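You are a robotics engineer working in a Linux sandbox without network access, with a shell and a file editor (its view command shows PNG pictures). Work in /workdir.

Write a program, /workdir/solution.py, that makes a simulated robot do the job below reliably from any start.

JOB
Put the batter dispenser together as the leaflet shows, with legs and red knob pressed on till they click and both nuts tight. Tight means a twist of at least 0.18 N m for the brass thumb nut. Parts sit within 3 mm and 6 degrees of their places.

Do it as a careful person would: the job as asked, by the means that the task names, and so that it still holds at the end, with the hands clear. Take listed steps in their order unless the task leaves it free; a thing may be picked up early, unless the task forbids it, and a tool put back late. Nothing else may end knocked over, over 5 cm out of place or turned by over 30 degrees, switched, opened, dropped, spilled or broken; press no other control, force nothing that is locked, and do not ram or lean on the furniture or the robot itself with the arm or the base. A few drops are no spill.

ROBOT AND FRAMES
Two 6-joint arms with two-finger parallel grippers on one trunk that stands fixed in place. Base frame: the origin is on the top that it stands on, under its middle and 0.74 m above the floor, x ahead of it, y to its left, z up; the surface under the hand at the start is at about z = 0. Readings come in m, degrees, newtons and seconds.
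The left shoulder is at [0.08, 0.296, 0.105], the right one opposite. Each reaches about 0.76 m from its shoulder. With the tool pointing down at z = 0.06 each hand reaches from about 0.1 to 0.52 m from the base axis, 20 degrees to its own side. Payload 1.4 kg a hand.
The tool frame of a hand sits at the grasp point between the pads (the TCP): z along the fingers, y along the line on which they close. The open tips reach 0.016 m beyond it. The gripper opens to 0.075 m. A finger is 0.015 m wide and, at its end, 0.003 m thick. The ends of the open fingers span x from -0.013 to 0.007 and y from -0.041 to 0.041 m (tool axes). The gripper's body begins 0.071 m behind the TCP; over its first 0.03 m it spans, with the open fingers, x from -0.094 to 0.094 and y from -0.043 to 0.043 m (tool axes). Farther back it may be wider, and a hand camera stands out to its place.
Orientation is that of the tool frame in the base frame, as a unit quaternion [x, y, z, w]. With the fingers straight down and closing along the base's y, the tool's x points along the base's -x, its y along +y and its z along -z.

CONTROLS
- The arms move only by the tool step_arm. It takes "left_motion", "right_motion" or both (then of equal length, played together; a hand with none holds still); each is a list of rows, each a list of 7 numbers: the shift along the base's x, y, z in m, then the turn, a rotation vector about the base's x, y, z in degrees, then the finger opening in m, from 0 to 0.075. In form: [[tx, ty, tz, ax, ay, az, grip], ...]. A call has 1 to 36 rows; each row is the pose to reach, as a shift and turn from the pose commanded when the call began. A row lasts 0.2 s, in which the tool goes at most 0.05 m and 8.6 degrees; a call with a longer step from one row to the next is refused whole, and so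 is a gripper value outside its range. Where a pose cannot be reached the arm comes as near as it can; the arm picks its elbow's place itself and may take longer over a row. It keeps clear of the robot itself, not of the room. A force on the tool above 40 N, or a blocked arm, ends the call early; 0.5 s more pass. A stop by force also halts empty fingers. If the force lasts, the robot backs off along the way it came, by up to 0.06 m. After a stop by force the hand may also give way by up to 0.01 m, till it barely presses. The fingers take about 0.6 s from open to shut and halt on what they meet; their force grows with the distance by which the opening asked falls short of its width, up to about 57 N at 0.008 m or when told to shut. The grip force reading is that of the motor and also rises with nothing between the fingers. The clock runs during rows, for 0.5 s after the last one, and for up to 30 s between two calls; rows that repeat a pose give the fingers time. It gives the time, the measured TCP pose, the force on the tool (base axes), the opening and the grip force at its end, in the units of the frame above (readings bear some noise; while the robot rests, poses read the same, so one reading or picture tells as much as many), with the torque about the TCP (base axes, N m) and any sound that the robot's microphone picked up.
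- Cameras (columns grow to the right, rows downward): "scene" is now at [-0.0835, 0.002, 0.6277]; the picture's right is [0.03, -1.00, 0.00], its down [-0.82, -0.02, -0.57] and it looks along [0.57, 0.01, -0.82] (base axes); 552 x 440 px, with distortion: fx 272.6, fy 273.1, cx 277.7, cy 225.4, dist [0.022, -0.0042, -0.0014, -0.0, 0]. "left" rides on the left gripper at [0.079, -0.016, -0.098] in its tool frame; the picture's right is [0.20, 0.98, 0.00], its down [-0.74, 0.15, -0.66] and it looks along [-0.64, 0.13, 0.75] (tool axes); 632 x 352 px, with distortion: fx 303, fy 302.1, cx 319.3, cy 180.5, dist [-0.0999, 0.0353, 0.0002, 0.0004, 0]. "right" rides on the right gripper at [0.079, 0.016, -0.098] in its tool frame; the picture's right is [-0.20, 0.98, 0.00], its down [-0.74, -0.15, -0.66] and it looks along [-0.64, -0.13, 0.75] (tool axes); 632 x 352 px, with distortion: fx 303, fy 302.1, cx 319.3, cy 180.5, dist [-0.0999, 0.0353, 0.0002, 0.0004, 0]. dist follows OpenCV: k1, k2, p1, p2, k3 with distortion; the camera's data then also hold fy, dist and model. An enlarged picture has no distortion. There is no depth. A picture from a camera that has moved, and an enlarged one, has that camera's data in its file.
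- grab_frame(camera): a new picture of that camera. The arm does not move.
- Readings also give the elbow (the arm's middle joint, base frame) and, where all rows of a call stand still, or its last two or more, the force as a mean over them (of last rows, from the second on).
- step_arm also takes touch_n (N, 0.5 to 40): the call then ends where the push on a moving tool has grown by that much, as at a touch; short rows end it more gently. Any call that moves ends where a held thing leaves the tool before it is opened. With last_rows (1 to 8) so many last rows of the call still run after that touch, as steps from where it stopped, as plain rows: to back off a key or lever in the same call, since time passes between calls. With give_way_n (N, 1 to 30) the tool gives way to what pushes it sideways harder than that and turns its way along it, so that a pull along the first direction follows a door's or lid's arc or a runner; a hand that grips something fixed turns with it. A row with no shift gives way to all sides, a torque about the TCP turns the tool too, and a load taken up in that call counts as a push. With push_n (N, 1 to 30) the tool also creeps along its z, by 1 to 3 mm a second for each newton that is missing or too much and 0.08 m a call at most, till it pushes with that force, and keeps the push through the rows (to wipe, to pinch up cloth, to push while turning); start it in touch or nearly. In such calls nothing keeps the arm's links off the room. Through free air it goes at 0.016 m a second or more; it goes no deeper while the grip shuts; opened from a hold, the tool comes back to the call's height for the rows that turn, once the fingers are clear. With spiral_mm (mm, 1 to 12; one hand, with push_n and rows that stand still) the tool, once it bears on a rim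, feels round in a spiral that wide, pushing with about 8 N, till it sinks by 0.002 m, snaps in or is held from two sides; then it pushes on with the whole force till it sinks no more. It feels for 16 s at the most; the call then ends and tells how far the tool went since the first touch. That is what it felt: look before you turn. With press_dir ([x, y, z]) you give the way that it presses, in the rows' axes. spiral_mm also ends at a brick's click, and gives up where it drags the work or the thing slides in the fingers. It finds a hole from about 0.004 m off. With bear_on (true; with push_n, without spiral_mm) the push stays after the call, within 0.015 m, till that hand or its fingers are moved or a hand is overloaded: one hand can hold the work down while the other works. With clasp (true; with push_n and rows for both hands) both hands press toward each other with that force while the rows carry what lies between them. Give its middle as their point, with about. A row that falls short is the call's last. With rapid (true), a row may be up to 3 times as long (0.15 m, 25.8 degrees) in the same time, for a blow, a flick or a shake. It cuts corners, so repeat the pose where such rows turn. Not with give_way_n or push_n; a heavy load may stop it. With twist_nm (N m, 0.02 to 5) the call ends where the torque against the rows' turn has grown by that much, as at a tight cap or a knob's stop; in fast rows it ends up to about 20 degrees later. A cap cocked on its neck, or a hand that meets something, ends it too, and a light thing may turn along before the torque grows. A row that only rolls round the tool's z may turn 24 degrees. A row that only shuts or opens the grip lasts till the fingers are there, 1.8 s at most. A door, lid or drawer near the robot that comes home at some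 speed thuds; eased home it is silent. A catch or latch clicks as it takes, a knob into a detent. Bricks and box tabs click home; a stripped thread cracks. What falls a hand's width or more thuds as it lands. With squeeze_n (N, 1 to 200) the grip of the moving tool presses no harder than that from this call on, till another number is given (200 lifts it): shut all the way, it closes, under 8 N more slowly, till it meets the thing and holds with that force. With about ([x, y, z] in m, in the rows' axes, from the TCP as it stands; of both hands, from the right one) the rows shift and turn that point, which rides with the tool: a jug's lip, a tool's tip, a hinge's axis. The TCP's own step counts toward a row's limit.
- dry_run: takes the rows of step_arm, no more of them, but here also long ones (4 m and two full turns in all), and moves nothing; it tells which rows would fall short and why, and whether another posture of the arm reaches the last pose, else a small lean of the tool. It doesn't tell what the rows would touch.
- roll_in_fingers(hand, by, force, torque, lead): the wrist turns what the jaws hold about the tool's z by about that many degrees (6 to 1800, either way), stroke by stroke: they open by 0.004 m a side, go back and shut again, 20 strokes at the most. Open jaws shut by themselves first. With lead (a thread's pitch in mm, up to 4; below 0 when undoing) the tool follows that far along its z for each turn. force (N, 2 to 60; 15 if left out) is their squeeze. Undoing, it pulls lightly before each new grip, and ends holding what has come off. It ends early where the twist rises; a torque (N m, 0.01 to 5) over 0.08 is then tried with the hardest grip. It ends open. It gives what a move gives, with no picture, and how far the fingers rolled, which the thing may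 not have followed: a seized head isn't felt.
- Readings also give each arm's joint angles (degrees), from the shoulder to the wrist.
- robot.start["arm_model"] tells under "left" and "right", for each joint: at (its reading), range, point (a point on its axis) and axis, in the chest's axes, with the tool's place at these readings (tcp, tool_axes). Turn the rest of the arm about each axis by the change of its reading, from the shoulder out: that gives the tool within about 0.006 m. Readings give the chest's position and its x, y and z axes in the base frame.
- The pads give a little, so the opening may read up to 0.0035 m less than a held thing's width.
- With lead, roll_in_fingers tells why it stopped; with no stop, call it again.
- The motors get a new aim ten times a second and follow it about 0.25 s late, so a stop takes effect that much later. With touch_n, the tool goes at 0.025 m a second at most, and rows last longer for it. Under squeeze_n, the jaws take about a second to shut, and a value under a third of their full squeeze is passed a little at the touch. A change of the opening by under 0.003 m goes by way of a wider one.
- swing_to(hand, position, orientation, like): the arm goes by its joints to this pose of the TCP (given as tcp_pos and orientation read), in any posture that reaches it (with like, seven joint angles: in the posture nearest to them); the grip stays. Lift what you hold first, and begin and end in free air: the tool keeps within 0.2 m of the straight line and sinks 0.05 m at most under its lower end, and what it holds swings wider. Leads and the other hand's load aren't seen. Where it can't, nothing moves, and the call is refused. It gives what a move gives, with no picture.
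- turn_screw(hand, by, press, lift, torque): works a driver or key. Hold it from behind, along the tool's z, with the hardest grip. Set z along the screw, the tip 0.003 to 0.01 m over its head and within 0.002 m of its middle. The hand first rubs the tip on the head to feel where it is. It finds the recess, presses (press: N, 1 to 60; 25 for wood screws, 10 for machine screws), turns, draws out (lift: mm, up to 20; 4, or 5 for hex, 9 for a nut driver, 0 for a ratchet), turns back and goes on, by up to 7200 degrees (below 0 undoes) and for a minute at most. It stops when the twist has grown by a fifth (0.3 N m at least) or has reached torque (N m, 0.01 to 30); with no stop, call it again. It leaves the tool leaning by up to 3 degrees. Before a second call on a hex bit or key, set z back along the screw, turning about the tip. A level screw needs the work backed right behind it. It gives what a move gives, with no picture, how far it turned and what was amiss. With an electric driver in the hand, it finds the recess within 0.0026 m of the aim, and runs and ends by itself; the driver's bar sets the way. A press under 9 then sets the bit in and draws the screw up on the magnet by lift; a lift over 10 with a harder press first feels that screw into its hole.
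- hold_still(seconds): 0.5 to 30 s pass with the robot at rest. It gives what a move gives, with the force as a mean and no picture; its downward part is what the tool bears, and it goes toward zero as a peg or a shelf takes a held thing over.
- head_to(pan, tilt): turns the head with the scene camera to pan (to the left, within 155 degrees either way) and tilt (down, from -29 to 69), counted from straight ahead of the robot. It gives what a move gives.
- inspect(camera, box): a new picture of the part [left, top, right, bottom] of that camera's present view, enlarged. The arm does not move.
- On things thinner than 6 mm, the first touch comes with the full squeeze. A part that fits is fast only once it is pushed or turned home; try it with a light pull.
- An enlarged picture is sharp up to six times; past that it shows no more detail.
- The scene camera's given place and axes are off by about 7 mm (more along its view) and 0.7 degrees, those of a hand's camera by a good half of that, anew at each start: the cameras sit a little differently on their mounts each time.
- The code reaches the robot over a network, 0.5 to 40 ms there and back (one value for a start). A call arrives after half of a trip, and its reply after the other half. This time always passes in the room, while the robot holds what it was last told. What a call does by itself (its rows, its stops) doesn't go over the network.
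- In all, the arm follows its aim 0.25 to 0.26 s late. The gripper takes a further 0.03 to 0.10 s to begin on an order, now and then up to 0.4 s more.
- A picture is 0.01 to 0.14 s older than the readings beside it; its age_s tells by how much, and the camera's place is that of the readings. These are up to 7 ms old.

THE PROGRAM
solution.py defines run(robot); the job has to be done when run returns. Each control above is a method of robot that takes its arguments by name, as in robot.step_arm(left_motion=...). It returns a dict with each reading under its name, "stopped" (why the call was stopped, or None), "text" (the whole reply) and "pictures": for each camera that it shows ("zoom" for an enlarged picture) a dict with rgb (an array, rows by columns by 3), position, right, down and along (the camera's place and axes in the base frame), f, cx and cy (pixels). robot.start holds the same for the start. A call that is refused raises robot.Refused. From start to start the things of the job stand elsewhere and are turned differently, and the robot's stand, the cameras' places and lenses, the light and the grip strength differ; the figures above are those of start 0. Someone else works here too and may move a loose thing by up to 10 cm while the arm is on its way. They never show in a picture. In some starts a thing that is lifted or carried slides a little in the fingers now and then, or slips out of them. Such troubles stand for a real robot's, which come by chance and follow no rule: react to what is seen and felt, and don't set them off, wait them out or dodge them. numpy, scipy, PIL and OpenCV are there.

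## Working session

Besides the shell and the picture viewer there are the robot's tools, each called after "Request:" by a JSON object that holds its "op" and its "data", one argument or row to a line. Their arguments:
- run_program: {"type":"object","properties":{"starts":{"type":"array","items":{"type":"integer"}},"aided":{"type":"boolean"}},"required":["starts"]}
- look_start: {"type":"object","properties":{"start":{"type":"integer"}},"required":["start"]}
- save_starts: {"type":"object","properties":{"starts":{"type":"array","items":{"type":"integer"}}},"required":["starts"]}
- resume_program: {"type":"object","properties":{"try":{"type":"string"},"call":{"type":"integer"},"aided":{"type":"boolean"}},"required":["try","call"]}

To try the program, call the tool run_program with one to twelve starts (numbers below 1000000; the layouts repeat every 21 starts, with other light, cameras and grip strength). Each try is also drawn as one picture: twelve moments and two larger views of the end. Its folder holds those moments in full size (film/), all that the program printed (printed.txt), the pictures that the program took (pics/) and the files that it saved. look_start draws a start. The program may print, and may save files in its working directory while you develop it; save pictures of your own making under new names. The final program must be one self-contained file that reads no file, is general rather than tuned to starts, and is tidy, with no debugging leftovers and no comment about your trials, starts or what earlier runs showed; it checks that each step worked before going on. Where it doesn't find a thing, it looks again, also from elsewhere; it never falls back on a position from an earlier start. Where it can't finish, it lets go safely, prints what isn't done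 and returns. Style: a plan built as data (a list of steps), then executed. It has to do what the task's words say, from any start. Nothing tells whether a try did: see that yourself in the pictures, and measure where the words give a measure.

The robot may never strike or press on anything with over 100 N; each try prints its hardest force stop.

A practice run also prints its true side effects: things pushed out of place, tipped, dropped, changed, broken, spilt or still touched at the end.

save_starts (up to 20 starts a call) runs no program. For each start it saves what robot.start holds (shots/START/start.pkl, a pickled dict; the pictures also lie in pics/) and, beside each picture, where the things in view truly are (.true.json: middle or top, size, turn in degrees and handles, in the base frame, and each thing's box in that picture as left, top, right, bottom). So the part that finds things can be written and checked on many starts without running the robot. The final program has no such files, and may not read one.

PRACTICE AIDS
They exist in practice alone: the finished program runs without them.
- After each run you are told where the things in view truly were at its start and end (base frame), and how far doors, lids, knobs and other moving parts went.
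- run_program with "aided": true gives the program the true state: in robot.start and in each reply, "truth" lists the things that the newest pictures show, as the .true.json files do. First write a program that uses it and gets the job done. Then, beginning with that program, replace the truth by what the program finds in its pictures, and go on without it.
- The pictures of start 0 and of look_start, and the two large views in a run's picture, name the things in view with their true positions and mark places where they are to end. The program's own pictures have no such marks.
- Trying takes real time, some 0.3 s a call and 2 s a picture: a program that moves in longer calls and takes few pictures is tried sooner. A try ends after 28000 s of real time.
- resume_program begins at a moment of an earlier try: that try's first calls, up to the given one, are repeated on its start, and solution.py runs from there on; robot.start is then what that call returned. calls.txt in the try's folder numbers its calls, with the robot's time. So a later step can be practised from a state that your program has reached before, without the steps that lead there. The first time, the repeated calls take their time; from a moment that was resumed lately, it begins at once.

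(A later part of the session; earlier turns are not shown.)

```bash
cd /workdir; cat dev/hook.py; cat tools/lg.py tools/ov.py; cat dev/full.py dev/r.py
```

```text
# ---- development hook
import os, pickle, time
np.set_printoptions(precision=2, suppress=True, linewidth=170)
DEV = dict(calls=0, n=0, rig=None, tag='')
os.makedirs('ov', exist_ok=True)
LOG = open('log.txt', 'w')
def log(*a): print(f"[{DEV['calls']} {DEV['rig'].state['time_s']:.0f}s]", *a, file=LOG, flush=True)
def mm(d): return np.r_[np.asarray(d)[:3] * 1e3, np.asarray(d)[3:]]
def kindof(solids):
    if solids and solids[0].__class__ is Hull and len(solids) > 1 and not any(solids is v for v in SHAPES.values()): return f'grp{len(solids)}'
    for k, v in SHAPES.items():
        if solids is v: return k
    return f'{len(solids)}solids'
_call = Rig.call
def call(self, control, **a):
    DEV['rig'] = self; r = _call(self, control, **a); DEV['calls'] += 1
    if control == 'inspect': DEV['cam'] = a['camera']
    extra = {k: v for k, v in r.items() if not k.startswith(('left_', 'right_', 'chest', 'head pan')) and k not in ('pictures', 'text', 'truth', 'time_s', 'stopped', 'stops so far') and 'joints allow' not in k and 'it has an f' not in k}
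    if r.get('truth'): DEV.setdefault('truth', {})[DEV['calls']] = r['truth']
    if extra or r['stopped']: log('   reply', control, r['stopped'], extra)
    return r
Rig.call = call
_locate = View.locate
def snap(view, solids, T, blockers, label):
    DEV['n'] += 1
    im = (255 * (view.rgb[..., ::-1] / 255) ** .75).astype(np.uint8).copy()
    e = view.outline(solids, T, blockers)
    if len(e.point):
        uv, n, _ = view.project(e, T); d, q = view.match(uv, n, e.dark, 2)
        for p, a, b in zip(uv, d, q):
            x, y = int(p[0]), int(p[1]); im[y:y + 2, x:x + 2] = (0, 255, 0) if b > .3 and abs(a) < 1.2 else (0, 0, 255)
    name = f"{DEV['n']:03d} {getattr(view, 'cam', '?')} {kindof(solids)} {label}"
    cv2.putText(im, name, (3, 16), 0, .55, (0, 255, 255), 2); cv2.imwrite(f"ov/{DEV['n']:03d}.jpg", im)
    return name, e
def locate(self, solids, guesses, cover, reach, blockers=(), tries=3):
    s = _locate(self, solids, guesses, cover, reach, blockers, tries)
    name, e = snap(self, solids, s.T, blockers, f'{s.score:.2f}')
    c = e.point.mean(0) if len(e.point) else np.zeros(3)
    log('   see', name, len(e.point), f1(mm(between(guesses[0] @ pose(c), s.T @ pose(c)))))
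    pickle.dump((cv2.imencode('.png', self.rgb)[1], self.T, self.f, self.centre, solids, guesses, cover, reach, blockers, tries, s), open(f"ov/{DEV['n']:03d}.pkl", 'wb')) if DEV.get('keep') else 0
    return s
View.locate = locate
def checkpoint(job, name):
    rig = job.rig; robot, rig.robot = rig.robot, None; pics = rig.state.pop('pictures', None)
    pickle.dump((job, DEV['calls'], DEV['n']), open(f'{name}.pkl', 'wb')); rig.robot = robot; log('checkpoint', name, DEV['calls'])
def restore(robot, path):
    job, DEV['calls'], DEV['n'] = pickle.load(open(path, 'rb')); job.rig.robot = robot; job.rig.state.update(robot.start); DEV['rig'] = job.rig
    return job
def f1(v, n=1): return '(' + ' '.join(f'{x:.{n}f}' for x in v) + ')'
def st(arm):
    g = DEV.get('goal'); d = f1(mm(between(g, arm.tool() @ arm.grip))) if g is not None and arm.held else ''
    return f"{d} F{f1(arm.value('wrist_force'))} M{f1(arm.value('ft_torque'), 2)} a-r{f1(mm(between(arm.read, arm.aim))[:3])} w{arm.value('gripper_width') * 1e3:.1f}"
def wrapfn(name, before=None, after=None, owner=core):
    f = getattr(owner, name)
    def g(*a, **k):
        b = before(*a, **k) if before else None
        r = f(*a, **k)
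        if after: after(r, b, *a, **k)
        return r
    setattr(owner, name, g)
    if owner is core: globals()[name] = g
def setgoal(g): DEV['goal'] = g
wrapfn('send', after=lambda r, b, arm, poses, *a, **k: log('  mv', len(poses), st(arm)) if DEV.get('goal') is not None else 0, owner=Arm)
wrapfn('line_up', before=lambda t, arm, goal, *a: setgoal(goal))
wrapfn('release', before=lambda arm: setgoal(None))
wrapfn('measure', before=lambda t, arm, *a: arm.grip, after=lambda r, b, t, arm, *a: log('measured', r, st(arm).split('F')[0], 'slid', f1(mm(between(b, arm.grip))), 'local', f1(mm(between(inv(arm.local) @ arm.tool(), arm.tool())))))
wrapfn('fetch', before=lambda j, th, h: log('HOLD', th.kind, f'{h.merit:.2f}', h.arm.name, f'{tilt_of(h.grasp):.0f}', h.turns, f1(th.T[:3, 3] * 1e3, 0)),
       after=lambda r, b, j, th, h: log('picked', st(h.arm), 'off', f1(mm(between(inv(pose(R=rz(h.turns[0])) @ h.grasp), h.arm.grip)))), owner=Job)
wrapfn('put_by', before=lambda j, th, *a: log('PUTBY', th.kind), after=lambda r, b, j, th, *a: log('put by', r, f1(th.T[:3, 3] * 1e3, 0)), owner=Job)
wrapfn('take_over', before=lambda t, g, h: log('TAKEOVER', h.arm.name, f'{h.merit:.2f} {tilt_of(h.grasp):.0f}'), after=lambda r, b, t, g, h: log('taken', st(h.arm)))
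wrapfn('widest_swing', after=lambda r, b, *a: log('SWING', r[0].name, r[2], round(90 - lean(r[1]) + 90)))
wrapfn('miss', before=lambda t, th: log('MISS', th.kind), owner=Table)
wrapfn('follow', after=lambda r, b, arm, *a, **k: log('stroke', r, st(arm)) if 'twist_nm' in k else 0, owner=Arm)
_init = Setback.__init__
def sinit(self, *a): _init(self, *a); log('SETBACK', *a); setgoal(None); pickle.dump(DEV.get('truth'), open('truth.pkl', 'wb'))
Setback.__init__ = sinit
wrapfn('find_standing', after=lambda r, b, t, th, *a: log('placed', None if r is None else f1(mm(between(th.T, r)))))
wrapfn('enter', after=lambda r, b, arm, g, e: log('entered', r, f'{(height(arm, g) - e) * 1e3:.1f}'))
_look = Camera.look
def look(self, *a):
    v = _look(self, *a); v.cam = self.name; return v
Camera.look = look
def play(job, last=99):
    DEV['keep'] = 1; DEV['rig'] = job.rig; attempts = Counter()
    while left := [step for step in PLAN[:last] if job.count(step.what) < step.count]:
        step = left[0]; i = PLAN.index(step); attempts[step] += 1
        if attempts[step] == 1: log('STEP', i, step.title)
        if attempts[step] > ATTEMPTS: print('FAILED', i); checkpoint(job, 'fail'); job.give_up(); return
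        try: step.action(job, step.what); checkpoint(job, f's{i}')
        except Setback as e: print(i, str(e)[:70]); job.recover(); checkpoint(job, f'x{DEV["calls"]}')
    print('DONE')
def resume(robot, path):
    job = restore(robot, '/workdir/runs/' + path + '.pkl')
    for a in job.rig.arms: a.read = a.reading()
    for t in job.table.things: t.__dict__.setdefault('sure', True)
    return job
import sys,glob,re
# lg.py RUN [from] [to] [mode] : compact log; mode s = summary (scores inline, only last moves), f = full
d=sorted(glob.glob('/workdir/runs/'+sys.argv[1]+'*'))[-1]; L=open(d+'/log.txt').read().split('\n'); a=sys.argv[2:]+['']*3
i=next((k for k,l in enumerate(L) if a[0] and re.search(a[0],l)),0); j=next((k for k,l in enumerate(L) if k>i and a[1] and re.search(a[1],l)),len(L)); L=[re.sub(' +',' ',l) for l in L[i:j+1]]
if a[2]=='f': print('\n'.join(l[:170] for l in L)); sys.exit()
row=[]
for k,l in enumerate(L):
    m=re.match(r'\[.*?\] see (\d+) (\w)\w* (\w+) ([\d.]+) \d+ \((\S+) (\S+) (\S+)',l)
    if m:
        off=sum(float(x)**2 for x in m.groups()[4:])**.5
        row.append((m[1]+':' if not row else '')+f"{m[2]}{m[4][1:]}/{off:.0f}"); continue
    if ' mv ' in l and k+2<len(L) and ' mv ' in L[k+1] and ' mv ' in L[k+2] and ' mv ' in L[min(k+3,len(L)-1)]: continue
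    if ' mv ' in l and k+1<len(L) and ' see ' in L[k+1] and 'placed' not in ' '.join(L[k:k+8]): continue
    if 'checkpoint' in l: continue
    print((' '.join(row)+' | ' if row else '')+re.sub(r' M\(.*?\)','',l)[:150]); row=[]
if row: print(' '.join(row))
import sys,glob,cv2,numpy as np
# ov.py RUN cols scale n1 n2-n3 ... -> v/a.png
d=sorted(glob.glob('/workdir/runs/'+sys.argv[1]+'*'))[-1]; cols,sc=int(sys.argv[2]),float(sys.argv[3]); ns=[]
for a in sys.argv[4:]:
    p=a.split('-'); ns+=range(int(p[0]),int(p[-1])+1)
ims=[cv2.imread(f'{d}/ov/{n:03d}.jpg') for n in ns]; ims=[cv2.resize(i,None,fx=sc,fy=sc,interpolation=cv2.INTER_AREA if sc<1 else cv2.INTER_CUBIC) for i in ims if i is not None]
h=max(i.shape[0] for i in ims); w=max(i.shape[1] for i in ims); M=np.zeros((-(-len(ims)//cols)*h,cols*w,3),np.uint8)
for k,i in enumerate(ims): M[k//cols*h:k//cols*h+i.shape[0],k%cols*w:k%cols*w+i.shape[1]]=i
cv2.imwrite('/workdir/v/a.png',M)
def run(robot):
    play(Job(robot))
def run(robot):
    job = resume(robot, '021_start16/s7'); F = job.table.all('funnel')[0]; F.T = F.T @ pose(R=rz(-.7))
    for k in ('bar', 'plunger'): job.table.all(k)[0].T = F.T @ inv(places('funnel')[0]) @ places(k)[0]
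    play(job, 10)
```

```bash
cd /workdir; cat src/20_shapes.py src/75_calibrate.py
```

```text
# ---------------------------------------------------------------- solids

Edges = namedtuple("Edges", "point along outward weight dark")


def joined(pieces):
    return Edges(*map(np.concatenate, zip(*pieces)))


class Solid:
    """A body with edges to look for (unless its weight is 0), that hides things and takes up room."""

    def __init__(self, frame, centre, radius, dark=False, weight=1.0, crease=0.6):
        self.frame, self.centre, self.radius = frame, centre, radius
        self.dark, self.weight, self.crease = dark, weight, crease

    def moved(self, T):
        other = copy.copy(self)
        other.frame, other.centre = T @ self.frame, apply(T, self.centre)
        return other

    def edges(self, eye, step):
        e = joined(self.own_edges(apply(inv(self.frame), eye), step))
        R = self.frame[:3, :3].T
        return apply(self.frame, e.point), e.along @ R, e.outward @ R, e.weight * self.weight, e.dark * self.dark

    def hides(self, points, eye):
        ray = unit(points - eye)
        near = norm(np.cross(self.centre - eye, ray), axis=1) < self.radius
        if near.any():
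            back = inv(self.frame)
            near[near] = self.own_hides(apply(back, points[near]), apply(back, eye))
        return near

    def distance(self, points):
        return self.own_distance(apply(inv(self.frame), points))


class Turned(Solid):
    """Solid of revolution; its profile of (r, z) runs out along the bottom, up, and in along the top.
    All edges but its upright sides count `ends` times."""

    def __init__(self, profile, at=(0, 0), ends=1, **looks):
        self.p, self.ends = np.array(profile, float) * MM, ends
        self.d = np.roll(self.p, -1, 0) - self.p
        self.n = unit(np.c_[self.d[:, 1], -self.d[:, 0]])
        middle = (self.p[:, 1].min() + self.p[:, 1].max()) / 2
        frame = pose([at[0] * MM, at[1] * MM, 0])
        super().__init__(frame, frame[:3, 3] + UP * middle, norm(self.p - [0, middle], axis=1).max(), **looks)

    def own_edges(self, eye, step):
        for i, (r, z) in enumerate(self.p):
            a, b = self.n[i - 1], self.n[i]
            if r > 0:
                t = np.linspace(0, 2 * np.pi, max(16, int(2 * np.pi * r / step)), endpoint=False)
                u = np.c_[np.cos(t), np.sin(t), 0 * t]
                P, before, after = u * r + UP * z, u * a[0] + UP * a[1], u * b[0] + UP * b[1]
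                faces = ((eye - P) * before).sum(1) > 0, ((eye - P) * after).sum(1) > 0
                convex, rim = a[0] * b[1] > a[1] * b[0], faces[0] != faces[1]
                crease = (a @ b < 0.8) * self.crease * (1 if convex else 0.5)
                weight = np.where(rim, convex, faces[0] * crease) * min(1, 2 * np.pi * r / step / len(t))
                yield P, np.cross(UP, u), unit(before + after), weight * self.ends, rim
            if b[0] > 0.05 and r + self.d[i, 0] / 2 > 0:
                c = (b[0] * r - b[1] * (eye[2] - z)) / (b[0] * np.hypot(eye[0], eye[1]) + 1e-12)
                n = int(norm(self.d[i]) / step) + 1
                k, one = (np.arange(n)[:, None] + 0.5) / n, np.ones((n, 1))
                for t in np.arctan2(eye[1], eye[0]) + np.array([1, -1]) * np.arccos(c) if abs(c) < 1 else ():
                    u = np.array([np.cos(t), np.sin(t), 0])
                    d = u * self.d[i, 0] + UP * self.d[i, 1]
                    weight = one[:, 0] * (self.ends if self.d[i, 0] else 1)
                    yield u * r + UP * z + k * d, one * unit(d), one * (u * b[0] + UP * b[1]), weight, one[:, 0]

    def own_hides(self, P, eye):
        d, hit = eye - P, np.zeros(len(P), bool)
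        with np.errstate(all="ignore"):
            for (r0, z0), (dr, dz) in zip(self.p, self.d):
                if dz == 0:
                    t = (z0 - P[:, 2]) / d[:, 2]
                    r = norm(P[:, :2] + t[:, None] * d[:, :2], axis=1)
                    hit |= (t > 0) & (t < 1) & (abs(r - r0 - dr / 2) < abs(dr) / 2)
                elif r0 + dr / 2 > 0:
                    m, n = r0 + dr / dz * (P[:, 2] - z0), dr / dz * d[:, 2]
                    a, b = (d[:, :2] ** 2).sum(1) - n * n, (P[:, :2] * d[:, :2]).sum(1) - m * n
                    root = np.sqrt(b * b - a * ((P[:, :2] ** 2).sum(1) - m * m))
                    for t in ((root - b) / a, (-root - b) / a):
                        hit |= (t > 0) & (t < 1) & (abs(P[:, 2] + t * d[:, 2] - z0 - dz / 2) < abs(dz) / 2)
        return hit

    def own_distance(self, P):
        w = np.c_[np.hypot(P[:, 0], P[:, 1]), P[:, 2]][:, None] - self.p
        t = np.clip((w * self.d).sum(2) / (self.d ** 2).sum(1), 0, 1)
        crossed = ((w[..., 1] < 0) != (w[..., 1] < self.d[:, 1])) & ((w * self.n).sum(2) * self.d[:, 1] < 0)
        return norm(w - t[..., None] * self.d, axis=2).min(1) * np.where(crossed.sum(1) % 2, -1, 1)


class Hull(Solid):
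    """Convex solid round the given corners."""

    def __init__(self, corners, **looks):
        V = np.array(corners, float) * MM
        hull = ConvexHull(V)
        N = hull.equations[:, :3]
        self.planes = np.unique(hull.equations.round(6), axis=0)
        self.lines = [(*V[np.delete(hull.simplices[i], k)], N[i], N[j]) for i in range(len(N))
                      for k, j in enumerate(hull.neighbors[i]) if j > i and N[i] @ N[j] < 0.9999]
        super().__init__(pose(), V.mean(0), norm(V - V.mean(0), axis=1).max(), **looks)

    def own_edges(self, eye, step):
        A, B, a, b = map(np.array, zip(*self.lines))
        faces = ((eye - A) * a).sum(1) > 0, ((eye - A) * b).sum(1) > 0
        rim = faces[0] != faces[1]
        weight = np.where(rim, 1, faces[0] * ((a * b).sum(1) < 0.8) * self.crease)
        n = (norm(B - A, axis=1) / step).astype(int) + 1
        i = np.repeat(np.arange(len(n)), n)
        k = (np.arange(len(i)) - (np.cumsum(n) - n)[i] + 0.5) / n[i]
        yield A[i] + k[:, None] * (B - A)[i], unit(B - A)[i], unit(a + b)[i], weight[i], rim[i]

    def own_hides(self, P, eye):
        d = (eye - P) @ self.planes[:, :3].T
        d[abs(d) < 1e-12] = 1e-12
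        t = -(P @ self.planes[:, :3].T + self.planes[:, 3]) / d
        return np.where(d < 0, t, 0).max(1).clip(0) < np.where(d > 0, t, 1).min(1).clip(None, 1)

    def own_distance(self, P):
        return (P @ self.planes[:, :3].T + self.planes[:, 3]).max(1)


class Balls(Solid):
    """A rough body made of balls, given as rows of x, y, z and radius in metres."""

    def __init__(self, rows):
        self.at, self.r = rows[:, :3], rows[:, 3]
        centre = self.at.mean(0)
        super().__init__(pose(), centre, (norm(self.at - centre, axis=1) + self.r).max(), weight=0)

    def own_hides(self, P, eye):
        c = self.at - eye
        t = np.clip(unit(P - eye) @ c.T, 0, norm(P - eye, axis=1)[:, None])
        return ((c * c).sum(1) - 2 * t * (unit(P - eye) @ c.T) + t * t < self.r ** 2).any(1)

    def own_distance(self, P):
        squares = (P * P).sum(1)[:, None] - 2 * P @ self.at.T + (self.at ** 2).sum(1)
        return (np.sqrt(squares.clip(0)) - self.r).min(1)


def box(xs, ys, zs, **looks):
    return Hull([(x, y, z) for x in xs for y in ys for z in zs], **looks)


def tube(inner, outer, low, high, **more):
    return Turned([(inner, low), (outer, low), (outer, high), (inner, high)], **more)


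def bore(radius, z, **more):
    """The mouth of a hole in a level face."""
    return tube(radius, radius + 0.01, z - 0.01, z + 0.01, **more)


def moved(solids, T):
    return [s.moved(T) for s in solids]


# ---------------------------------------------------------------- the parts (millimetres, z up)

SOCKETS = [70 * rz(a)[:2, 0] for a in (90, 205, 335)]
STUDS = [(0, 61), (0, -61)]
BLOCK_HOLES = (-72, -24, 24, 72)
PLATE = [(70.5 * np.sign(rz(q + 45)[0, 0]) + 15.1 * rz(q + a)[0, 0],
          66.5 * np.sign(rz(q + 45)[1, 0]) + 15.1 * rz(q + a)[1, 0] + 10)
         for q in (0, 90, 180, 270) for a in range(0, 91, 15)]

SHAPES = {
    "base": [Hull([(x, y, z) for x, y in PLATE for z in (0.9, 9.7)]),
             tube(28.5, 31.3, 9.7, 14, dark=True, crease=0)]
    + [Turned([(4.1, 9.7), (10, 9.7), (10, 23.2), (9.3, 24), (5, 24), (4.1, 22.3)], at=s) for s in SOCKETS],
    "cup": [Turned([(0, 0.6), (27, 0.6), (27, 35.4), (23.8, 35.4), (23.8, 3), (0, 3)])],
    "leg": [Turned([(0, 0), (2.3, 0), (3.9, 3.7), (3.9, 12), (5.9, 12), (5.9, 117.6), (3.9, 117.6),
                    (3.9, 126.3), (2.3, 130), (0, 130)], crease=0.2, ends=3)],
    "ring": [tube(53.2, 61.8, 0.6, 11.3, dark=True), box((62, 75.8), (-15.8, 15.8), (0.6, 11.5), dark=True)]
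    + [tube(4.6, 10.2, 0.4, 11.7, at=s, dark=True) for s in SOCKETS]
    + [Hull([(x, s * y, z) for x in (62, 75.8)
             for y, z in ((10.2, 11.5), (15.8, 11.5), (15.8, 28), (13, 28), (10.2, 24.5))], dark=True)
       for s in (1, -1)],
    "funnel": [Turned([(7, 3), (10.5, 3), (10.5, 18), (51.6, 60), (51.6, 74), (59.2, 74), (59.2, 76), (51.6, 76),
                       (51.6, 115), (51.1, 115), (51.1, 61.2), (7, 18.5)], crease=0.4),
               box((51.6, 81.5), (-9.1, 9.1), (82, 93.6), weight=0.5),
               Hull([(x, s * y, z) for x in (81.5, 145.5) for s in (1, -1)
                     for y, z in ((7.2, 79.2), (9.3, 81.3), (9.3, 94.2), (7.2, 96.3))], dark=True, crease=0)]
    + [box((-9.8, 9.8), (np.sign(y) * 51.6, np.sign(y) * 71), (110.3, 115)) for _, y in STUDS]
    + [Turned([(0, 115), (2.85, 115), (2.85, 136.1), (1.9, 137), (0, 137)], at=s, weight=1.5) for s in STUDS],
    "plunger": [Turned([(0, 0), (3, 0), (4.9, 4), (4.9, 18), (9.9, 18), (9.9, 28), (4.95, 33.3), (4.95, 137.6),
                        (3, 137.6), (3, 145.8), (1.3, 148), (0, 148)], crease=0.2, ends=3)],
    "bar": [box((-71, 71), (-9.8, 9.8), (0.1, 10.1), dark=True), bore(5.4, 10.1)]
    + [bore(3.5, 10.1, at=(y, 0)) for _, y in STUDS],
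    "nut": [Turned([(3.15, 0.2), (10, 0.2), (10, 3), (12.7, 3), (12.7, 12.8), (3.15, 12.8)])],
    "knob": [Turned([(0, 0), (8.6, 0), (12.7, 3), (14.8, 8), (15, 13), (14.8, 18), (12.9, 22), (8.2, 25), (0, 25)],
                    crease=0)],
    "block": [box((-100, 100), (-28, 28), (0, 22))],
    "rest": [Turned([(54, 0), (64, 0), (64, 3), (58, 3), (58, 74), (54, 74)])],
    "leaflet": [Hull([(x, y + d, z) for x in (-210, 210) for y, z in ((-96, 1), (52, 265)) for d in (0, 2)]),
                Hull([(x, y, z) for x in (-200, 200) for y, z in ((-85, 0), (96, 0), (58, 250))], weight=0)],
}


def fingers(opening):
    """Both fingers in the tool frame, each a slim tip on a thick root."""
    solids = []
    for side in (1, -1):
        tip, waist, root = ([(x, side * (opening / MM / 2 + y), z) for x, y, z in section] for section in (
            ((6.3, 0, 14.3), (-4.4, 0, 14.2), (6.8, 2.7, 15.2), (-3, 2.7, 14.2)),
            ((6.5, 0, -12.8), (-27.3, 0, -12.8), (6.8, 7.7, -12.8), (-20, 6, -12.8)),
            ((6.9, 0, -58), (-65.6, 0, -58), (6.8, 26.6, -58), (-50, 20, -58))))
        solids += [Hull(tip + waist, dark=True, crease=0), Hull(waist + root, dark=True, crease=0)]
    return solids


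PALM = box((-60, 8), (-45, 45), (-110, -63.5), weight=0)


def ball_row(first, last, count):
    return np.linspace(first, last, count) * MM


# Balls that fill the robot's links, each in the frame of its link; the finger's y counts from its pad.
FINGER_BALLS = np.vstack([ball_row((5, 1.6, 13.8, 1.8), (3, 3.8, -13, 4), 6),
                          ball_row((-3, 1.6, 13.4, 1.8), (-23, 3.3, -13, 3.5), 7),
                          ball_row((-4, 2.5, 2, 2.5), (-10, 3.5, -13, 3.5), 3),
                          ball_row((1, 6, -22, 6.5), (-5, 13, -54, 13), 4),
                          ball_row((-14, 5.5, -22, 5.5), (-29, 12, -54, 12), 4),
                          ball_row((-29, 5, -22, 5), (-54, 11, -54, 11), 4),
                          ball_row((-72, 11, -64, 13), (-84, 11, -68, 12), 2)])
HAND_BALLS = np.vstack([ball_row((-76, y, -84, 20), (-12, y, -84, 20), 4) for y in (-26, 0, 26)]
                       + [ball_row((-44, 0, -112, 31), (-44, 0, -170, 31), 3)])
CAMERA_BALLS = np.vstack([ball_row((79, -16, -98, 13), (88, -18, -109, 14), 2),
                          ball_row((66, -14, -116, 10), (0, -5, -138, 10), 5)])
LINK_BALLS = (ball_row((0, 0, 60, 45), (0, 0, 264, 55), 5),
              ball_row((-55, 0, 40, 50), (-60, 0, 245, 42), 6),
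              np.array([(0, 0, 30, 40), (-45, 0, 60, 36), (-78, 0, 74, 44)]) * MM)
FEET = [tube(0, 50, 0, 60, at=(-5, 0), weight=0)] \
    + [tube(0, 48, 0, 140, at=(60, y), weight=0) for y in (300, -300)] \
    + [box((10, 92), (y - 102, y + 102), (0, 6), weight=0) for y in (300, -300)]
MAST = Hull([(x + dx, y, z) for x, z in ((0, 60), (-170, 620)) for dx in (-22, 22) for y in (-22, 22)], weight=0)
WALL = box((730, 800), (-1000, 1000), (0, 1000), weight=0)


# ---------------------------------------------------------------- getting ready

def rise(arm, top=0.235):
    """Lifts the hand straight up from where it stands, leaning it outward as far as the wrist needs."""
    T, qs, tilt = arm.tool(), [], 0
    out = rz(heading(T[:3, 3] - shoulder(arm.side)))
    for z in np.arange(T[2, 3], top, 0.008):
        for tilt in np.arange(tilt, 60, 0.5):
            q = arm.solve(pose([T[0, 3], T[1, 3], z], out @ ry(-tilt) @ out.T @ T[:3, :3]))
            if slack(q) > min(4, slack(arm.q()) - 0.1):
                qs.append(q)
                break
    if qs:
        arm.follow(qs, 0.5)


def viewpoints(arm, point, swings, rolls=(0,), distances=(0.23, 0.28, 0.34, 0.42)):
    """Joint readings from which the hand camera looks past the fingertips at a point."""
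    out, ray = heading(point - shoulder(arm.side)), unit([-0.45, 0.1 * arm.side, 0.89])
    for roll, swing, tilt, distance in product(rolls, swings, (8, 20, 32, 44), distances):
        R = tool_pose(point, out + swing, tilt)[:3, :3] @ Rotation.from_rotvec(roll * ray, degrees=True).as_matrix()
        q = arm.solve(pose(point - R @ (arm.mount[:3, 3] + distance * ray), R))
        if slack(q) > 8:
            yield q


def has_view(table, arm, q, point, others=(None,)):
    """Whether an arm is in the clear at q and sees a point, wherever the other arm is."""
    other = table.rig.other(arm)
    blockers, eye = table.solids([other.held]) + FEET + other.blockers(arm), (arm.frames(q)[3] @ arm.mount)[:3, 3]
    return arm.trust(q) > 0.5 and not hidden(point + 0.02 * unit(eye - point), eye, blockers) \
        and all(table.clearance(arm, [q], OPEN, other=other)[0][0] > 0.05 for other in others)


def unlike(found, count):
    """Some of the joint readings, as unlike each other as can be."""
    chosen = found[:1]
    while len(chosen) < min(count, len(found)):
        chosen.append(max(found, key=lambda q: norm(q - np.array(chosen), axis=1).min()))
    return chosen[:1] + sorted(chosen[1:], key=lambda q: q[4])


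def find_fingers(arm):
    """Finds how the camera sits on the hand from where it sees the fingers."""
    given, cover, shots = inv(arm.given_mount), carried(doubt((2.5, 2.5, 6), 0.25), arm.given_mount), []
    for opening in (0.03, OPEN):
        arm.jaws(opening)
        view = arm.look(apply(arm.tool(), [0, 0, -0.006]), 0.06)
        view.T = pose()
        shots.append((view, fingers(arm.value("gripper_width"))))
    first = [view.locate(solids, view.depths(given, 0.006), cover, 0.012, tries=6) for view, solids in shots]
    start = max(first, key=lambda s: s.score).T
    sights = [view.refine(solids, start, given, cover) for view, solids in shots]
    found = min(s.score for s in sights) > 0.42
    if found:
        arm.mount = inv(fuse(given, cover, sights))
    return found


def calibrate(table, arm):
    """Learns an arm's error from views of the base."""
    base = table.all("base")[0]
    middle, mounted = apply(base.T, [0, 0.01, 0.01]), False
    arm.records, arm.error, over = [], np.zeros(9), middle + 0.02 * UP
    found = [q for q in viewpoints(arm, over, (0, 20, -20, 40, -40), distances=(0.23, 0.28, 0.34))
             if has_view(table, arm, q, over)]
    for q in unlike(found, 7):
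        table.go(arm, q)
        mounted = mounted or find_fingers(arm)
        view = arm.look(middle, 0.3 if len(arm.records) < 2 else 0.22)
        wide = 1 / (1 + len(arm.records))
        cover = carried(doubt(3 + 20 * wide, 0.5 + 4 * wide), inv(base.T) @ view.T)
        rolls = (0, -4, 4) if wide > 0.4 else (0,)
        guesses = [view.T @ pose(R=rz(roll)) @ inv(view.T) @ base.T for roll in rolls]
        sight = view.locate(SHAPES["base"], guesses, cover, 0.01 + 0.06 * wide, table.blockers(arm, [base]), 5)
        if sight.score > 0.45:
            arm.learn(sight, base.T)
    table.park(arm)
    view = table.rig.head.look(middle, 0.25)
    sight = view.locate(SHAPES["base"], [base.T], ON_TABLE, 0.012, table.blockers(table.rig.head, [base]))
    if sight.score < SEEN or norm(between(base.T, view.floor(sight.T)) / [7 * MM, 7 * MM, 1, 1, 1, 3]) > 1:
        arm.records = []
        raise table.miss(base)
    if not mounted or len(arm.records) < 3:
        arm.records = []
        raise Setback(f"the {arm.name} hand's camera doesn't find its fingers and the base")
```

```bash
cd /workdir; python3 tools/lg.py 032_start62 "STEP 6" "" | head -60
```

```text
[313 530s] STEP 6 lay the ring on the legs
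207:s.08/26 s.06/6 s.09/32 s.10/19 s.09/46 s.06/9 l.16/14 l.06/38 s.08/29 s.06/11 s.08/14 s.08/32 s.06/47 s.11/27 s.05/65 s.07/21 s.08/26 s.03/60 s.09/58 s.13/17 s.07/11 s.07/32 s.07/16 s.08/19 s.07/11 s.07/73 l.06/12 l.48/92 l.48/2 | [359 592s] HOLD ring 0.83 left -24 [0, 0] (58 452 0)
236:l.26/9 l.28/9 | [364 598s] MISS ring
[364 598s] SETBACK the ring is not where it was
238:s.06/12 s.12/31 s.08/12 s.07/34 s.05/72 s.05/40 l.29/13 l.38/9 l.29/97 l.29/1 l.07/50 s.06/33 s.06/4 s.07/9 s.12/38 s.13/14 s.08/26 s.06/35 s.14/18 s.07/25 s.04/18 s.08/38 s.05/15 s.07/14 s.08/21 s.08/42 s.07/14 s.08/20 s.07/14 l.07/3 l.37/34 l.48/67 | [410 667s] HOLD ring 0.83 left -24 [0, 0] (58 452 0)
270:l.26/9 l.27/10 | [415 674s] MISS ring
[415 674s] SETBACK the ring is not where it was
272:s.06/11 s.06/19 s.12/35 s.05/73 s.08/42 s.06/41 l.28/10 l.29/2 l.09/39 l.12/7 l.22/36 l.08/44 s.06/5 s.07/8 s.12/36 s.07/31 s.12/1 s.06/57 s.04/45 s.13/16 s.06/17 s.09/58 s.08/22 s.02/2 s.07/11 s.07/16 s.13/15 s.08/22 s.09/19 s.05/21 l.05/12 l.40/33 l.47/29 | [462 748s] HOLD ring 1.16 left 20 [0, 0] (59 451 0)
305:l.40/2 l.40/2 | [467 754s] MISS ring
[467 754s] SETBACK the ring is not where it was
307:s.05/16 s.07/13 s.10/2 s.38/3 s.38/3 s.08/44 s.08/42 l.54/40 l.54/1 | [476 754s] HOLD ring 0.41 left -24 [0, 0] (58 450 0)
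316:l.27/9 l.24/9 | [480 772s] MISS ring
[480 772s] SETBACK the ring is not where it was
318:s.05/18 s.12/28 s.07/12 s.63/32 s.08/42 s.06/18 l.22/1 l.27/7 l.27/6 l.07/36 l.05/44 s.10/2 s.06/31 s.07/12 s.06/8 s.08/45 s.05/42 s.06/15 s.05/5 s.07/22 s.07/12 s.05/89 s.14/16 s.06/14 s.08/32 s.07/13 s.06/25 s.09/19 s.07/14 l.10/27 l.52/16 l.52/2 | [531 851s] HOLD ring 1.16 left 20 [0, 0] (59 451 0)
350:l.41/5 l.42/4 | [536 857s] MISS ring
[536 857s] SETBACK the ring is not where it was
352:s.06/17 s.06/13 s.13/36 s.39/3 s.58/21 | [541 857s] HOLD ring 1.16 left 20 [0, 0] (64 452 0)
357:l.46/5 l.46/5 | [545 868s] MISS ring
[545 868s] SETBACK the ring is not where it was
```

```bash
cd /workdir; python3 tools/ov.py 032_start62 3 0.8 207 208 234 235 236 305 310 311 321 356 357 358
```

```text
(no output)
```

View /workdir/v/a.png

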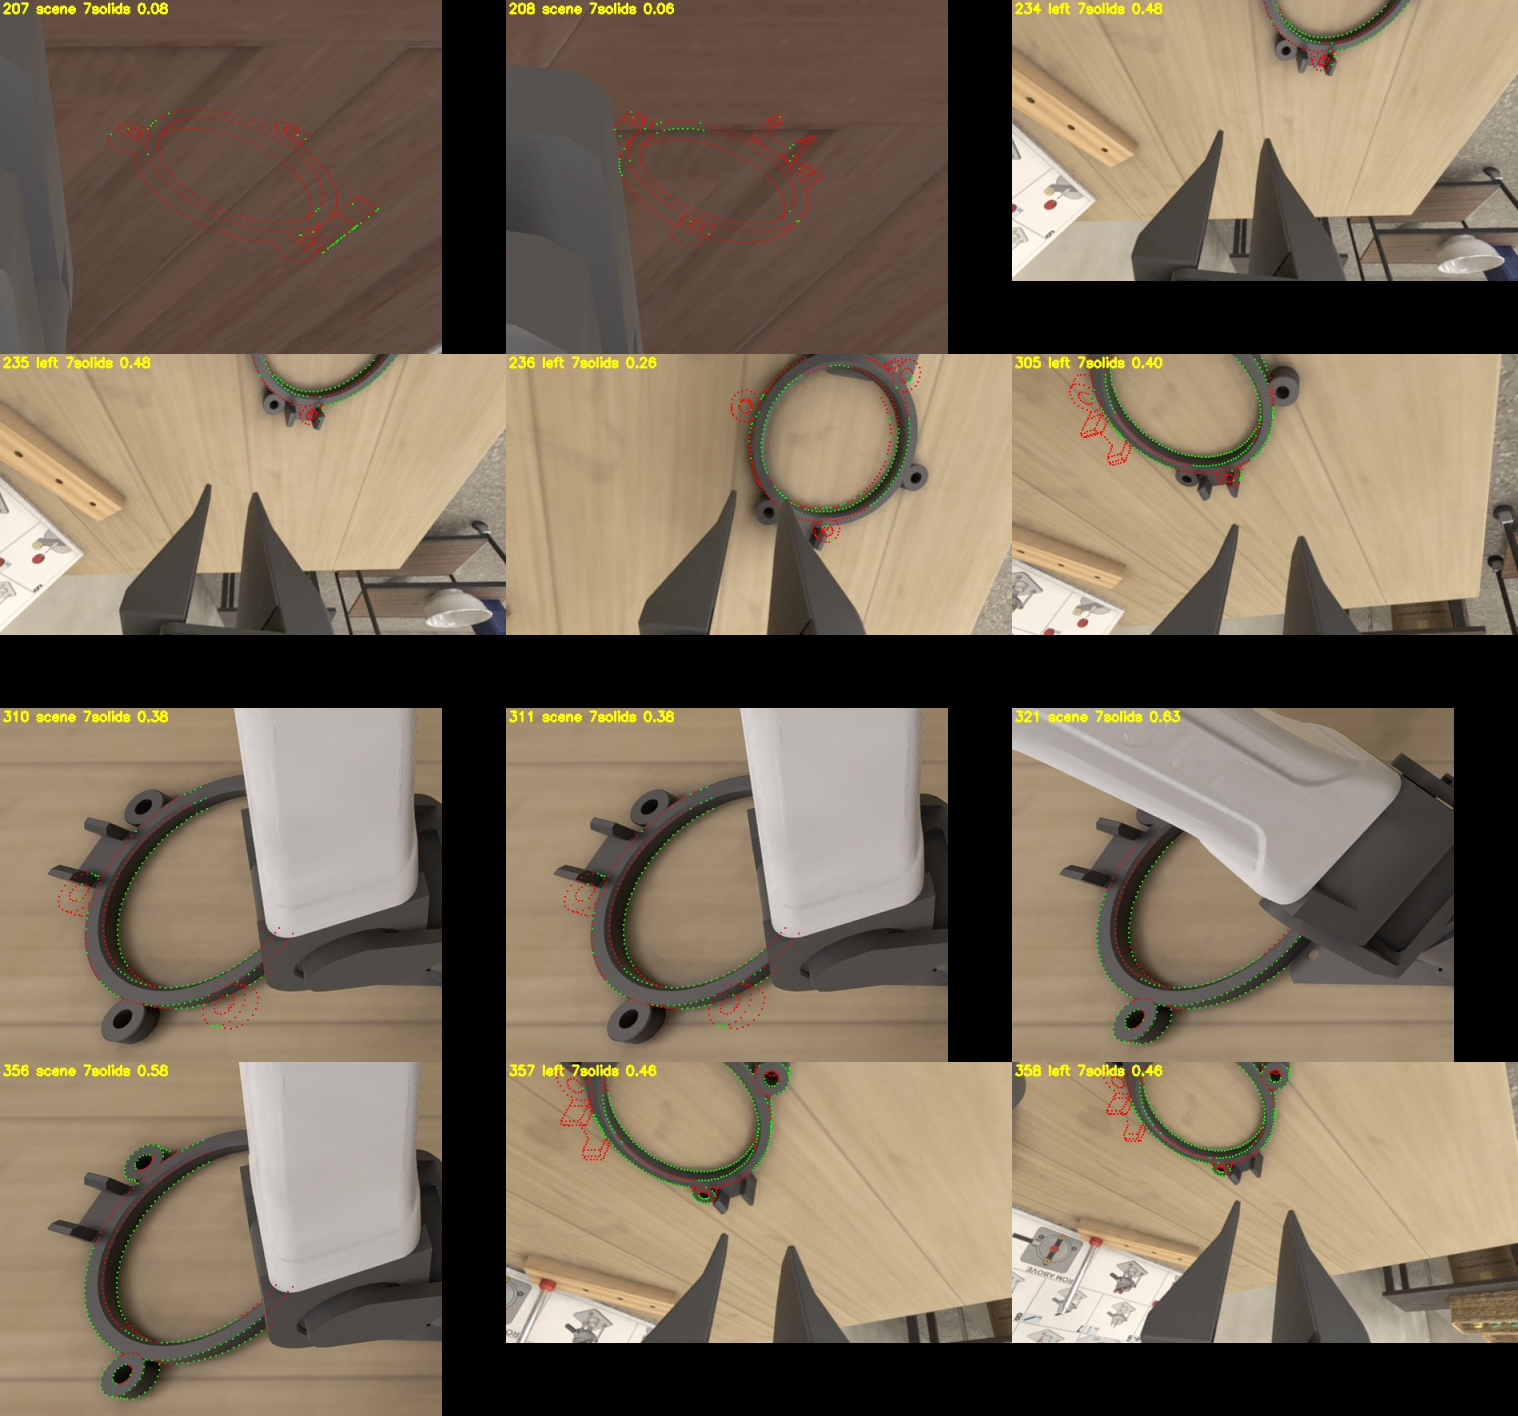

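```bash
cd /workdir; python3 tools/lg.py 032_start61 "STEP 9" "" | head -70
```

```text
[382 628s] STEP 9 lay the bar over plunger and studs
[383 628s] PUTBY bar
[383 628s] put by False (552 133 0)
[383 628s] PUTBY bar
[383 628s] HOLD bar 0.43 right 49 [0, 0] (552 133 0)
217:r.75/3 r.76/2 r.69/1 r.49/1 | [401 660s] picked F(7.3 4.2 -0.8) a-r(-0.0 0.9 12.5) w18.8 off (-0.6 0.0 -0.5 0.0 -0.0 0.0)
[406 676s] put by True (193 189 0)
[406 676s] HOLD bar 1.02 left 34 [180, 180] (193 189 0)
221:l.87/7 l.75/1 l.72/0 l.74/0 | [422 700s] picked F(-1.0 -1.2 -1.8) a-r(1.7 1.6 1.5) w19.0 off (0.1 0.0 -0.2 0.0 -0.1 -0.0)
[423 707s] TAKEOVER right 1.01 54
225:r.52/6 r.57/2 r.77/1 r.70/1 | [437 725s] taken F(-1.1 0.2 0.0) a-r(0.6 -0.9 -0.8) w19.5
229:l.64/3 r.68/3 s.60/1 l.87/2 r.50/1 s.81/0 | [444 737s] measured True (-0.4 -0.7 57.7 -0.0 0.4 0.2) slid (-1.3 0.4 -0.1 0.1 -0.1 0.1) local (-1.9 0.9 0.4 -0.0 0.3 0.4)
[445 742s] mv 4 (-0.9 2.2 44.1 -0.4 0.7 0.0) F(5.0 3.3 2.9) a-r(-0.2 -2.5 6.2) w19.5
235:l.64/0 r.66/1 s.60/1 l.85/0 r.49/0 s.68/0 | [449 743s] measured True (1.4 -0.7 44.3 -0.3 0.2 -0.4) slid (-0.1 -0.1 -0.1 0.0 -0.0 0.1) local (-1.4 -0.1 0.0 -0.1 0.3 0.2)
[451 749s] mv 3 (0.9 -0.8 43.5 0.3 -0.5 0.1) F(0.8 1.8 2.2) a-r(0.8 -1.4 2.8) w19.5
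[452 750s] mv 3 (-0.4 0.0 44.1 0.2 -0.3 -0.0) F(0.1 -0.4 -0.4) a-r(1.2 -1.4 2.5) w19.5
[453 752s] mv 7 (0.3 0.7 27.6 -0.3 0.2 -0.0) F(1.5 0.9 0.3) a-r(0.5 -2.1 6.2) w19.5
[453 752s] entered True -10.4
241:l.64/1 r.62/0 s.59/1 l.68/0 r.48/0 s.64/0 | [456 752s] measured True (1.8 0.6 26.4 -0.3 0.3 0.1) slid (0.2 -0.4 -0.1 0.2 0.0 0.2) local (-1.2 0.1 -0.3 -0.1 0.2 0.6)
[462 764s] mv 6 (1.1 1.1 21.7 0.2 -0.1 -0.2) F(1.7 0.0 2.3) a-r(1.2 -3.2 -1.3) w19.5
[463 768s] mv 16 (-0.3 0.5 18.3 -0.2 0.3 -0.2) F(0.7 1.2 0.8) a-r(2.5 -2.7 1.5) w19.5
[464 769s] mv 3 (-1.1 0.0 15.3 -0.3 0.6 -0.1) F(2.6 1.3 0.6) a-r(2.0 -2.7 4.4) w19.5
[464 769s] entered True -7.7
[466 772s] mv 4 (-0.0 1.4 5.5 0.9 -0.9 -0.2) F(2.3 0.6 4.0) a-r(1.0 -4.0 -7.4) w19.5
[467 773s] mv 3 (-1.1 2.0 5.9 0.8 -0.7 -0.1) F(-1.7 -2.7 -1.8) a-r(0.9 -0.6 -0.5) w19.5
247:l.64/1 r.67/1 s.58/0 l.87/1 r.48/0 s.73/0 | [471 775s] measured True (-0.2 0.9 52.8 1.0 -1.0 -0.0) slid (-0.0 0.3 0.1 -0.2 0.0 -0.2) local (-1.0 -1.0 0.3 -0.0 0.2 0.2)
[472 781s] mv 4 (-0.7 1.9 50.9 -0.0 -0.1 -0.2) F(-1.9 -1.3 -1.6) a-r(1.1 -2.4 0.6) w19.5
253:l.65/0 r.67/2 s.59/0 l.88/1 r.48/1 s.69/0 | [476 782s] measured True (-1.0 1.4 39.6 -0.6 0.8 0.0) slid (-0.3 -0.2 0.2 0.1 -0.1 0.0) local (-2.8 -0.2 0.1 -0.2 0.3 0.4)
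[479 791s] mv 3 (-0.0 -1.2 43.4 0.2 -0.2 0.1) F(-1.5 -1.3 -1.4) a-r(2.7 -2.7 3.8) w19.5
[480 792s] mv 3 (0.5 -0.2 45.6 0.4 0.0 -0.2) F(-2.7 -1.4 -1.2) a-r(2.4 -2.5 2.1) w19.5
[481 794s] mv 7 (1.1 0.6 27.3 -0.2 0.6 -0.2) F(1.9 1.9 1.2) a-r(1.7 -3.4 6.0) w19.5
[481 794s] entered True -10.7
259:l.64/1 r.60/1 s.54/0 l.69/0 r.45/1 s.63/0 | [484 794s] measured True (2.7 0.2 25.6 -0.5 0.7 -0.3) slid (0.5 -0.1 -0.2 -0.0 0.2 0.0) local (-2.8 0.3 -0.2 -0.1 0.2 0.2)
[489 809s] mv 16 (-0.3 0.8 21.5 0.6 -0.6 0.1) F(1.5 1.0 2.3) a-r(1.0 -3.7 1.3) w19.5
[490 813s] mv 16 (-1.6 0.2 16.4 0.2 0.2 0.1) F(0.1 0.3 -1.0) a-r(2.2 -3.1 5.8) w19.5
[491 814s] mv 3 (-2.5 -0.1 16.2 0.3 0.1 0.2) F(1.9 1.2 0.4) a-r(1.9 -3.5 6.1) w19.5
[491 814s] entered True -6.8
[493 817s] mv 4 (-1.0 0.9 6.2 1.4 -1.2 0.1) F(1.4 0.8 2.7) a-r(0.6 -4.3 -6.6) w19.5
[494 818s] mv 3 (-2.3 2.0 6.6 1.5 -1.0 0.2) F(-2.9 -2.1 -1.6) a-r(1.1 -1.1 -0.3) w19.5
265:l.65/1 r.66/2 s.60/1 l.86/1 r.47/0 s.69/0 | [498 821s] measured True (0.0 1.7 51.1 1.5 -0.9 0.0) slid (-0.2 0.3 0.1 -0.1 -0.2 -0.1) local (-1.6 -0.6 0.4 -0.1 0.3 -0.2)
[499 827s] mv 4 (-1.9 1.1 53.1 0.4 -0.2 -0.1) F(2.8 1.3 1.8) a-r(2.0 -2.7 0.5) w19.5
271:l.64/0 r.64/2 s.61/1 l.86/0 r.54/0 s.66/0 | [503 828s] measured True (-0.2 0.4 42.9 -0.7 0.4 -0.0) slid (-0.1 -0.2 0.3 0.1 0.1 0.2) local (-3.2 0.3 0.1 -0.1 0.3 -0.1)
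[504 833s] mv 3 (-0.5 1.0 38.6 -0.2 0.2 -0.1) F(8.8 6.6 4.6) a-r(1.1 -3.0 5.5) w19.5
[505 834s] mv 3 (-0.4 -0.0 38.0 -0.2 0.0 0.2) F(-1.2 -1.1 -0.9) a-r(1.3 -3.0 7.3) w19.5
[506 836s] mv 5 (0.9 -0.3 33.7 -0.1 -0.0 0.1) F(7.7 5.6 3.7) a-r(0.1 -2.7 5.7) w19.5
[506 836s] entered True -4.3
277:l.65/0 r.61/1 s.61/1 l.77/1 r.52/1 s.68/1 | [509 836s] measured True (2.1 -0.1 32.2 -0.2 0.1 0.3) slid (0.1 -0.3 -0.4 0.1 -0.0 0.0) local (-2.7 1.0 -0.2 -0.1 0.3 0.3)
[512 844s] mv 5 (0.2 1.2 22.3 1.1 -0.7 0.1) F(5.0 2.7 5.2) a-r(1.7 -4.0 0.3) w19.5
[513 848s] mv 16 (0.4 1.0 21.8 1.0 -0.5 -0.2) F(2.3 0.6 1.8) a-r(1.7 -3.8 0.7) w19.5
[514 852s] mv 16 (0.1 1.3 19.6 0.9 -0.3 -0.0) F(0.8 0.3 1.0) a-r(1.9 -4.1 2.7) w19.5
[514 852s] entered True -3.4
[516 855s] mv 4 (1.1 2.0 6.9 2.2 -1.6 0.0) F(1.5 0.4 4.9) a-r(0.9 -4.7 -10.4) w19.5
[517 856s] mv 3 (-0.7 3.4 7.6 2.3 -1.5 0.3) F(-2.0 -2.0 -1.4) a-r(1.5 -1.4 -0.7) w19.5
283:l.65/2 r.66/3 s.61/1 l.87/1 r.51/0 s.69/0 | [521 859s] measured True (1.4 1.0 50.0 2.2 -1.6 -0.1) slid (-0.1 0.3 0.2 -0.1 -0.0 -0.1) local (-2.9 -1.7 0.1 -0.1 0.3 -0.3)
[522 865s] mv 5 (-1.2 0.1 50.8 -0.1 0.1 -0.1) F(-8.8 -6.4 -7.2) a-r(0.7 -1.5 2.5) w19.5
289:l.65/0 r.65/0 s.61/1 l.85/0 r.53/0 s.65/0 | [526 866s] measured True (1.1 -0.4 42.9 -0.5 0.6 -0.3) slid (-0.0 -0.0 0.1 -0.0 -0.0 0.0) local (-3.1 -1.6 0.2 -0.2 0.3 -0.4)
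[527 872s] mv 3 (0.5 1.5 40.0 -0.1 0.2 -0.2) F(1.3 1.9 0.7) a-r(-0.6 -2.4 6.8) w19.5
[528 873s] mv 3 (0.5 -0.5 40.1 0.0 -0.2 -0.1) F(9.0 6.2 4.9) a-r(-0.9 -1.9 6.8) w19.5
[529 874s] mv 5 (0.7 -1.4 31.5 -0.1 -0.2 -0.1) F(5.0 2.8 3.1) a-r(-1.1 -1.1 7.1) w19.5
[529 874s] entered True -6.5
295:l.64/0 r.63/1 s.58/1 l.69/1 r.49/1 s.63/1 | [532 874s] measured True (0.4 -0.8 30.3 -0.1 -0.2 0.2) slid (0.3 -0.2 -0.5 0.1 0.0 0.0) local (-3.0 -1.1 -0.3 -0.1 0.2 -0.1)
[533 880s] mv 3 (-0.9 0.2 27.7 0.0 -0.3 0.3) F(1.3 1.6 2.1) a-r(-0.3 -1.8 7.3) w19.5
[534 881s] mv 3 (0.1 0.4 26.0 0.2 -0.2 0.0) F(5.1 1.9 1.8) a-r(-0.4 -2.1 6.6) w19.5
[535 882s] mv 5 (-1.1 0.5 17.0 0.2 -0.0 0.1) F(2.3 2.1 0.2) a-r(0.7 -2.2 6.5) w19.5
[535 882s] entered True -6.0
[537 886s] mv 4 (0.0 0.8 6.2 1.3 -1.3 0.0) F(1.1 -0.2 3.7) a-r(-0.2 -2.5 -6.3) w19.5
[538 887s] mv 3 (-1.5 1.8 6.6 1.3 -1.2 0.2) F(3.4 0.9 1.7) a-r(1.3 -1.0 -0.4) w19.5
[539 889s] mv 8 (-1.2 2.9 52.2 1.4 -1.2 0.3) F(-3.1 -2.2 -2.1) a-r(0.8 -2.0 1.6) w19.5
[539 889s] SETBACK the bar doesn't go home
301:l.66/0 r.67/4 s.59/1 l.88/1 r.51/0 s.72/0 | [546 893s] measured True (-5.2 -0.5 54.0 -0.5 0.5 0.1) slid (-0.0 0.2 0.4 -0.1 0.1 -0.1) local (-4.0 -0.5 0.2 0.0 0.2 -0.2)Traceback (most recent call last):
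  File "/workdir/tools/lg.py", line 15, in <module>
    print((' '.join(row)+' | ' if row else '')+re.sub(r' M\(.*?\)','',l)[:150]); row=[]
    ~~~~~^^^^^^^^^^^^^^^^^^^^^^^^^^^^^^^^^^^^^^^^^^^^^^^^^^^^^^^^^^^^^^^^^^^^^^
BrokenPipeError: [Errno 32] Broken pipe
```

```bash
cd /workdir; python3 tools/ov.py 032_start61 3 0.8 227 228 244 245 246 243
```

```text
(no output)
```

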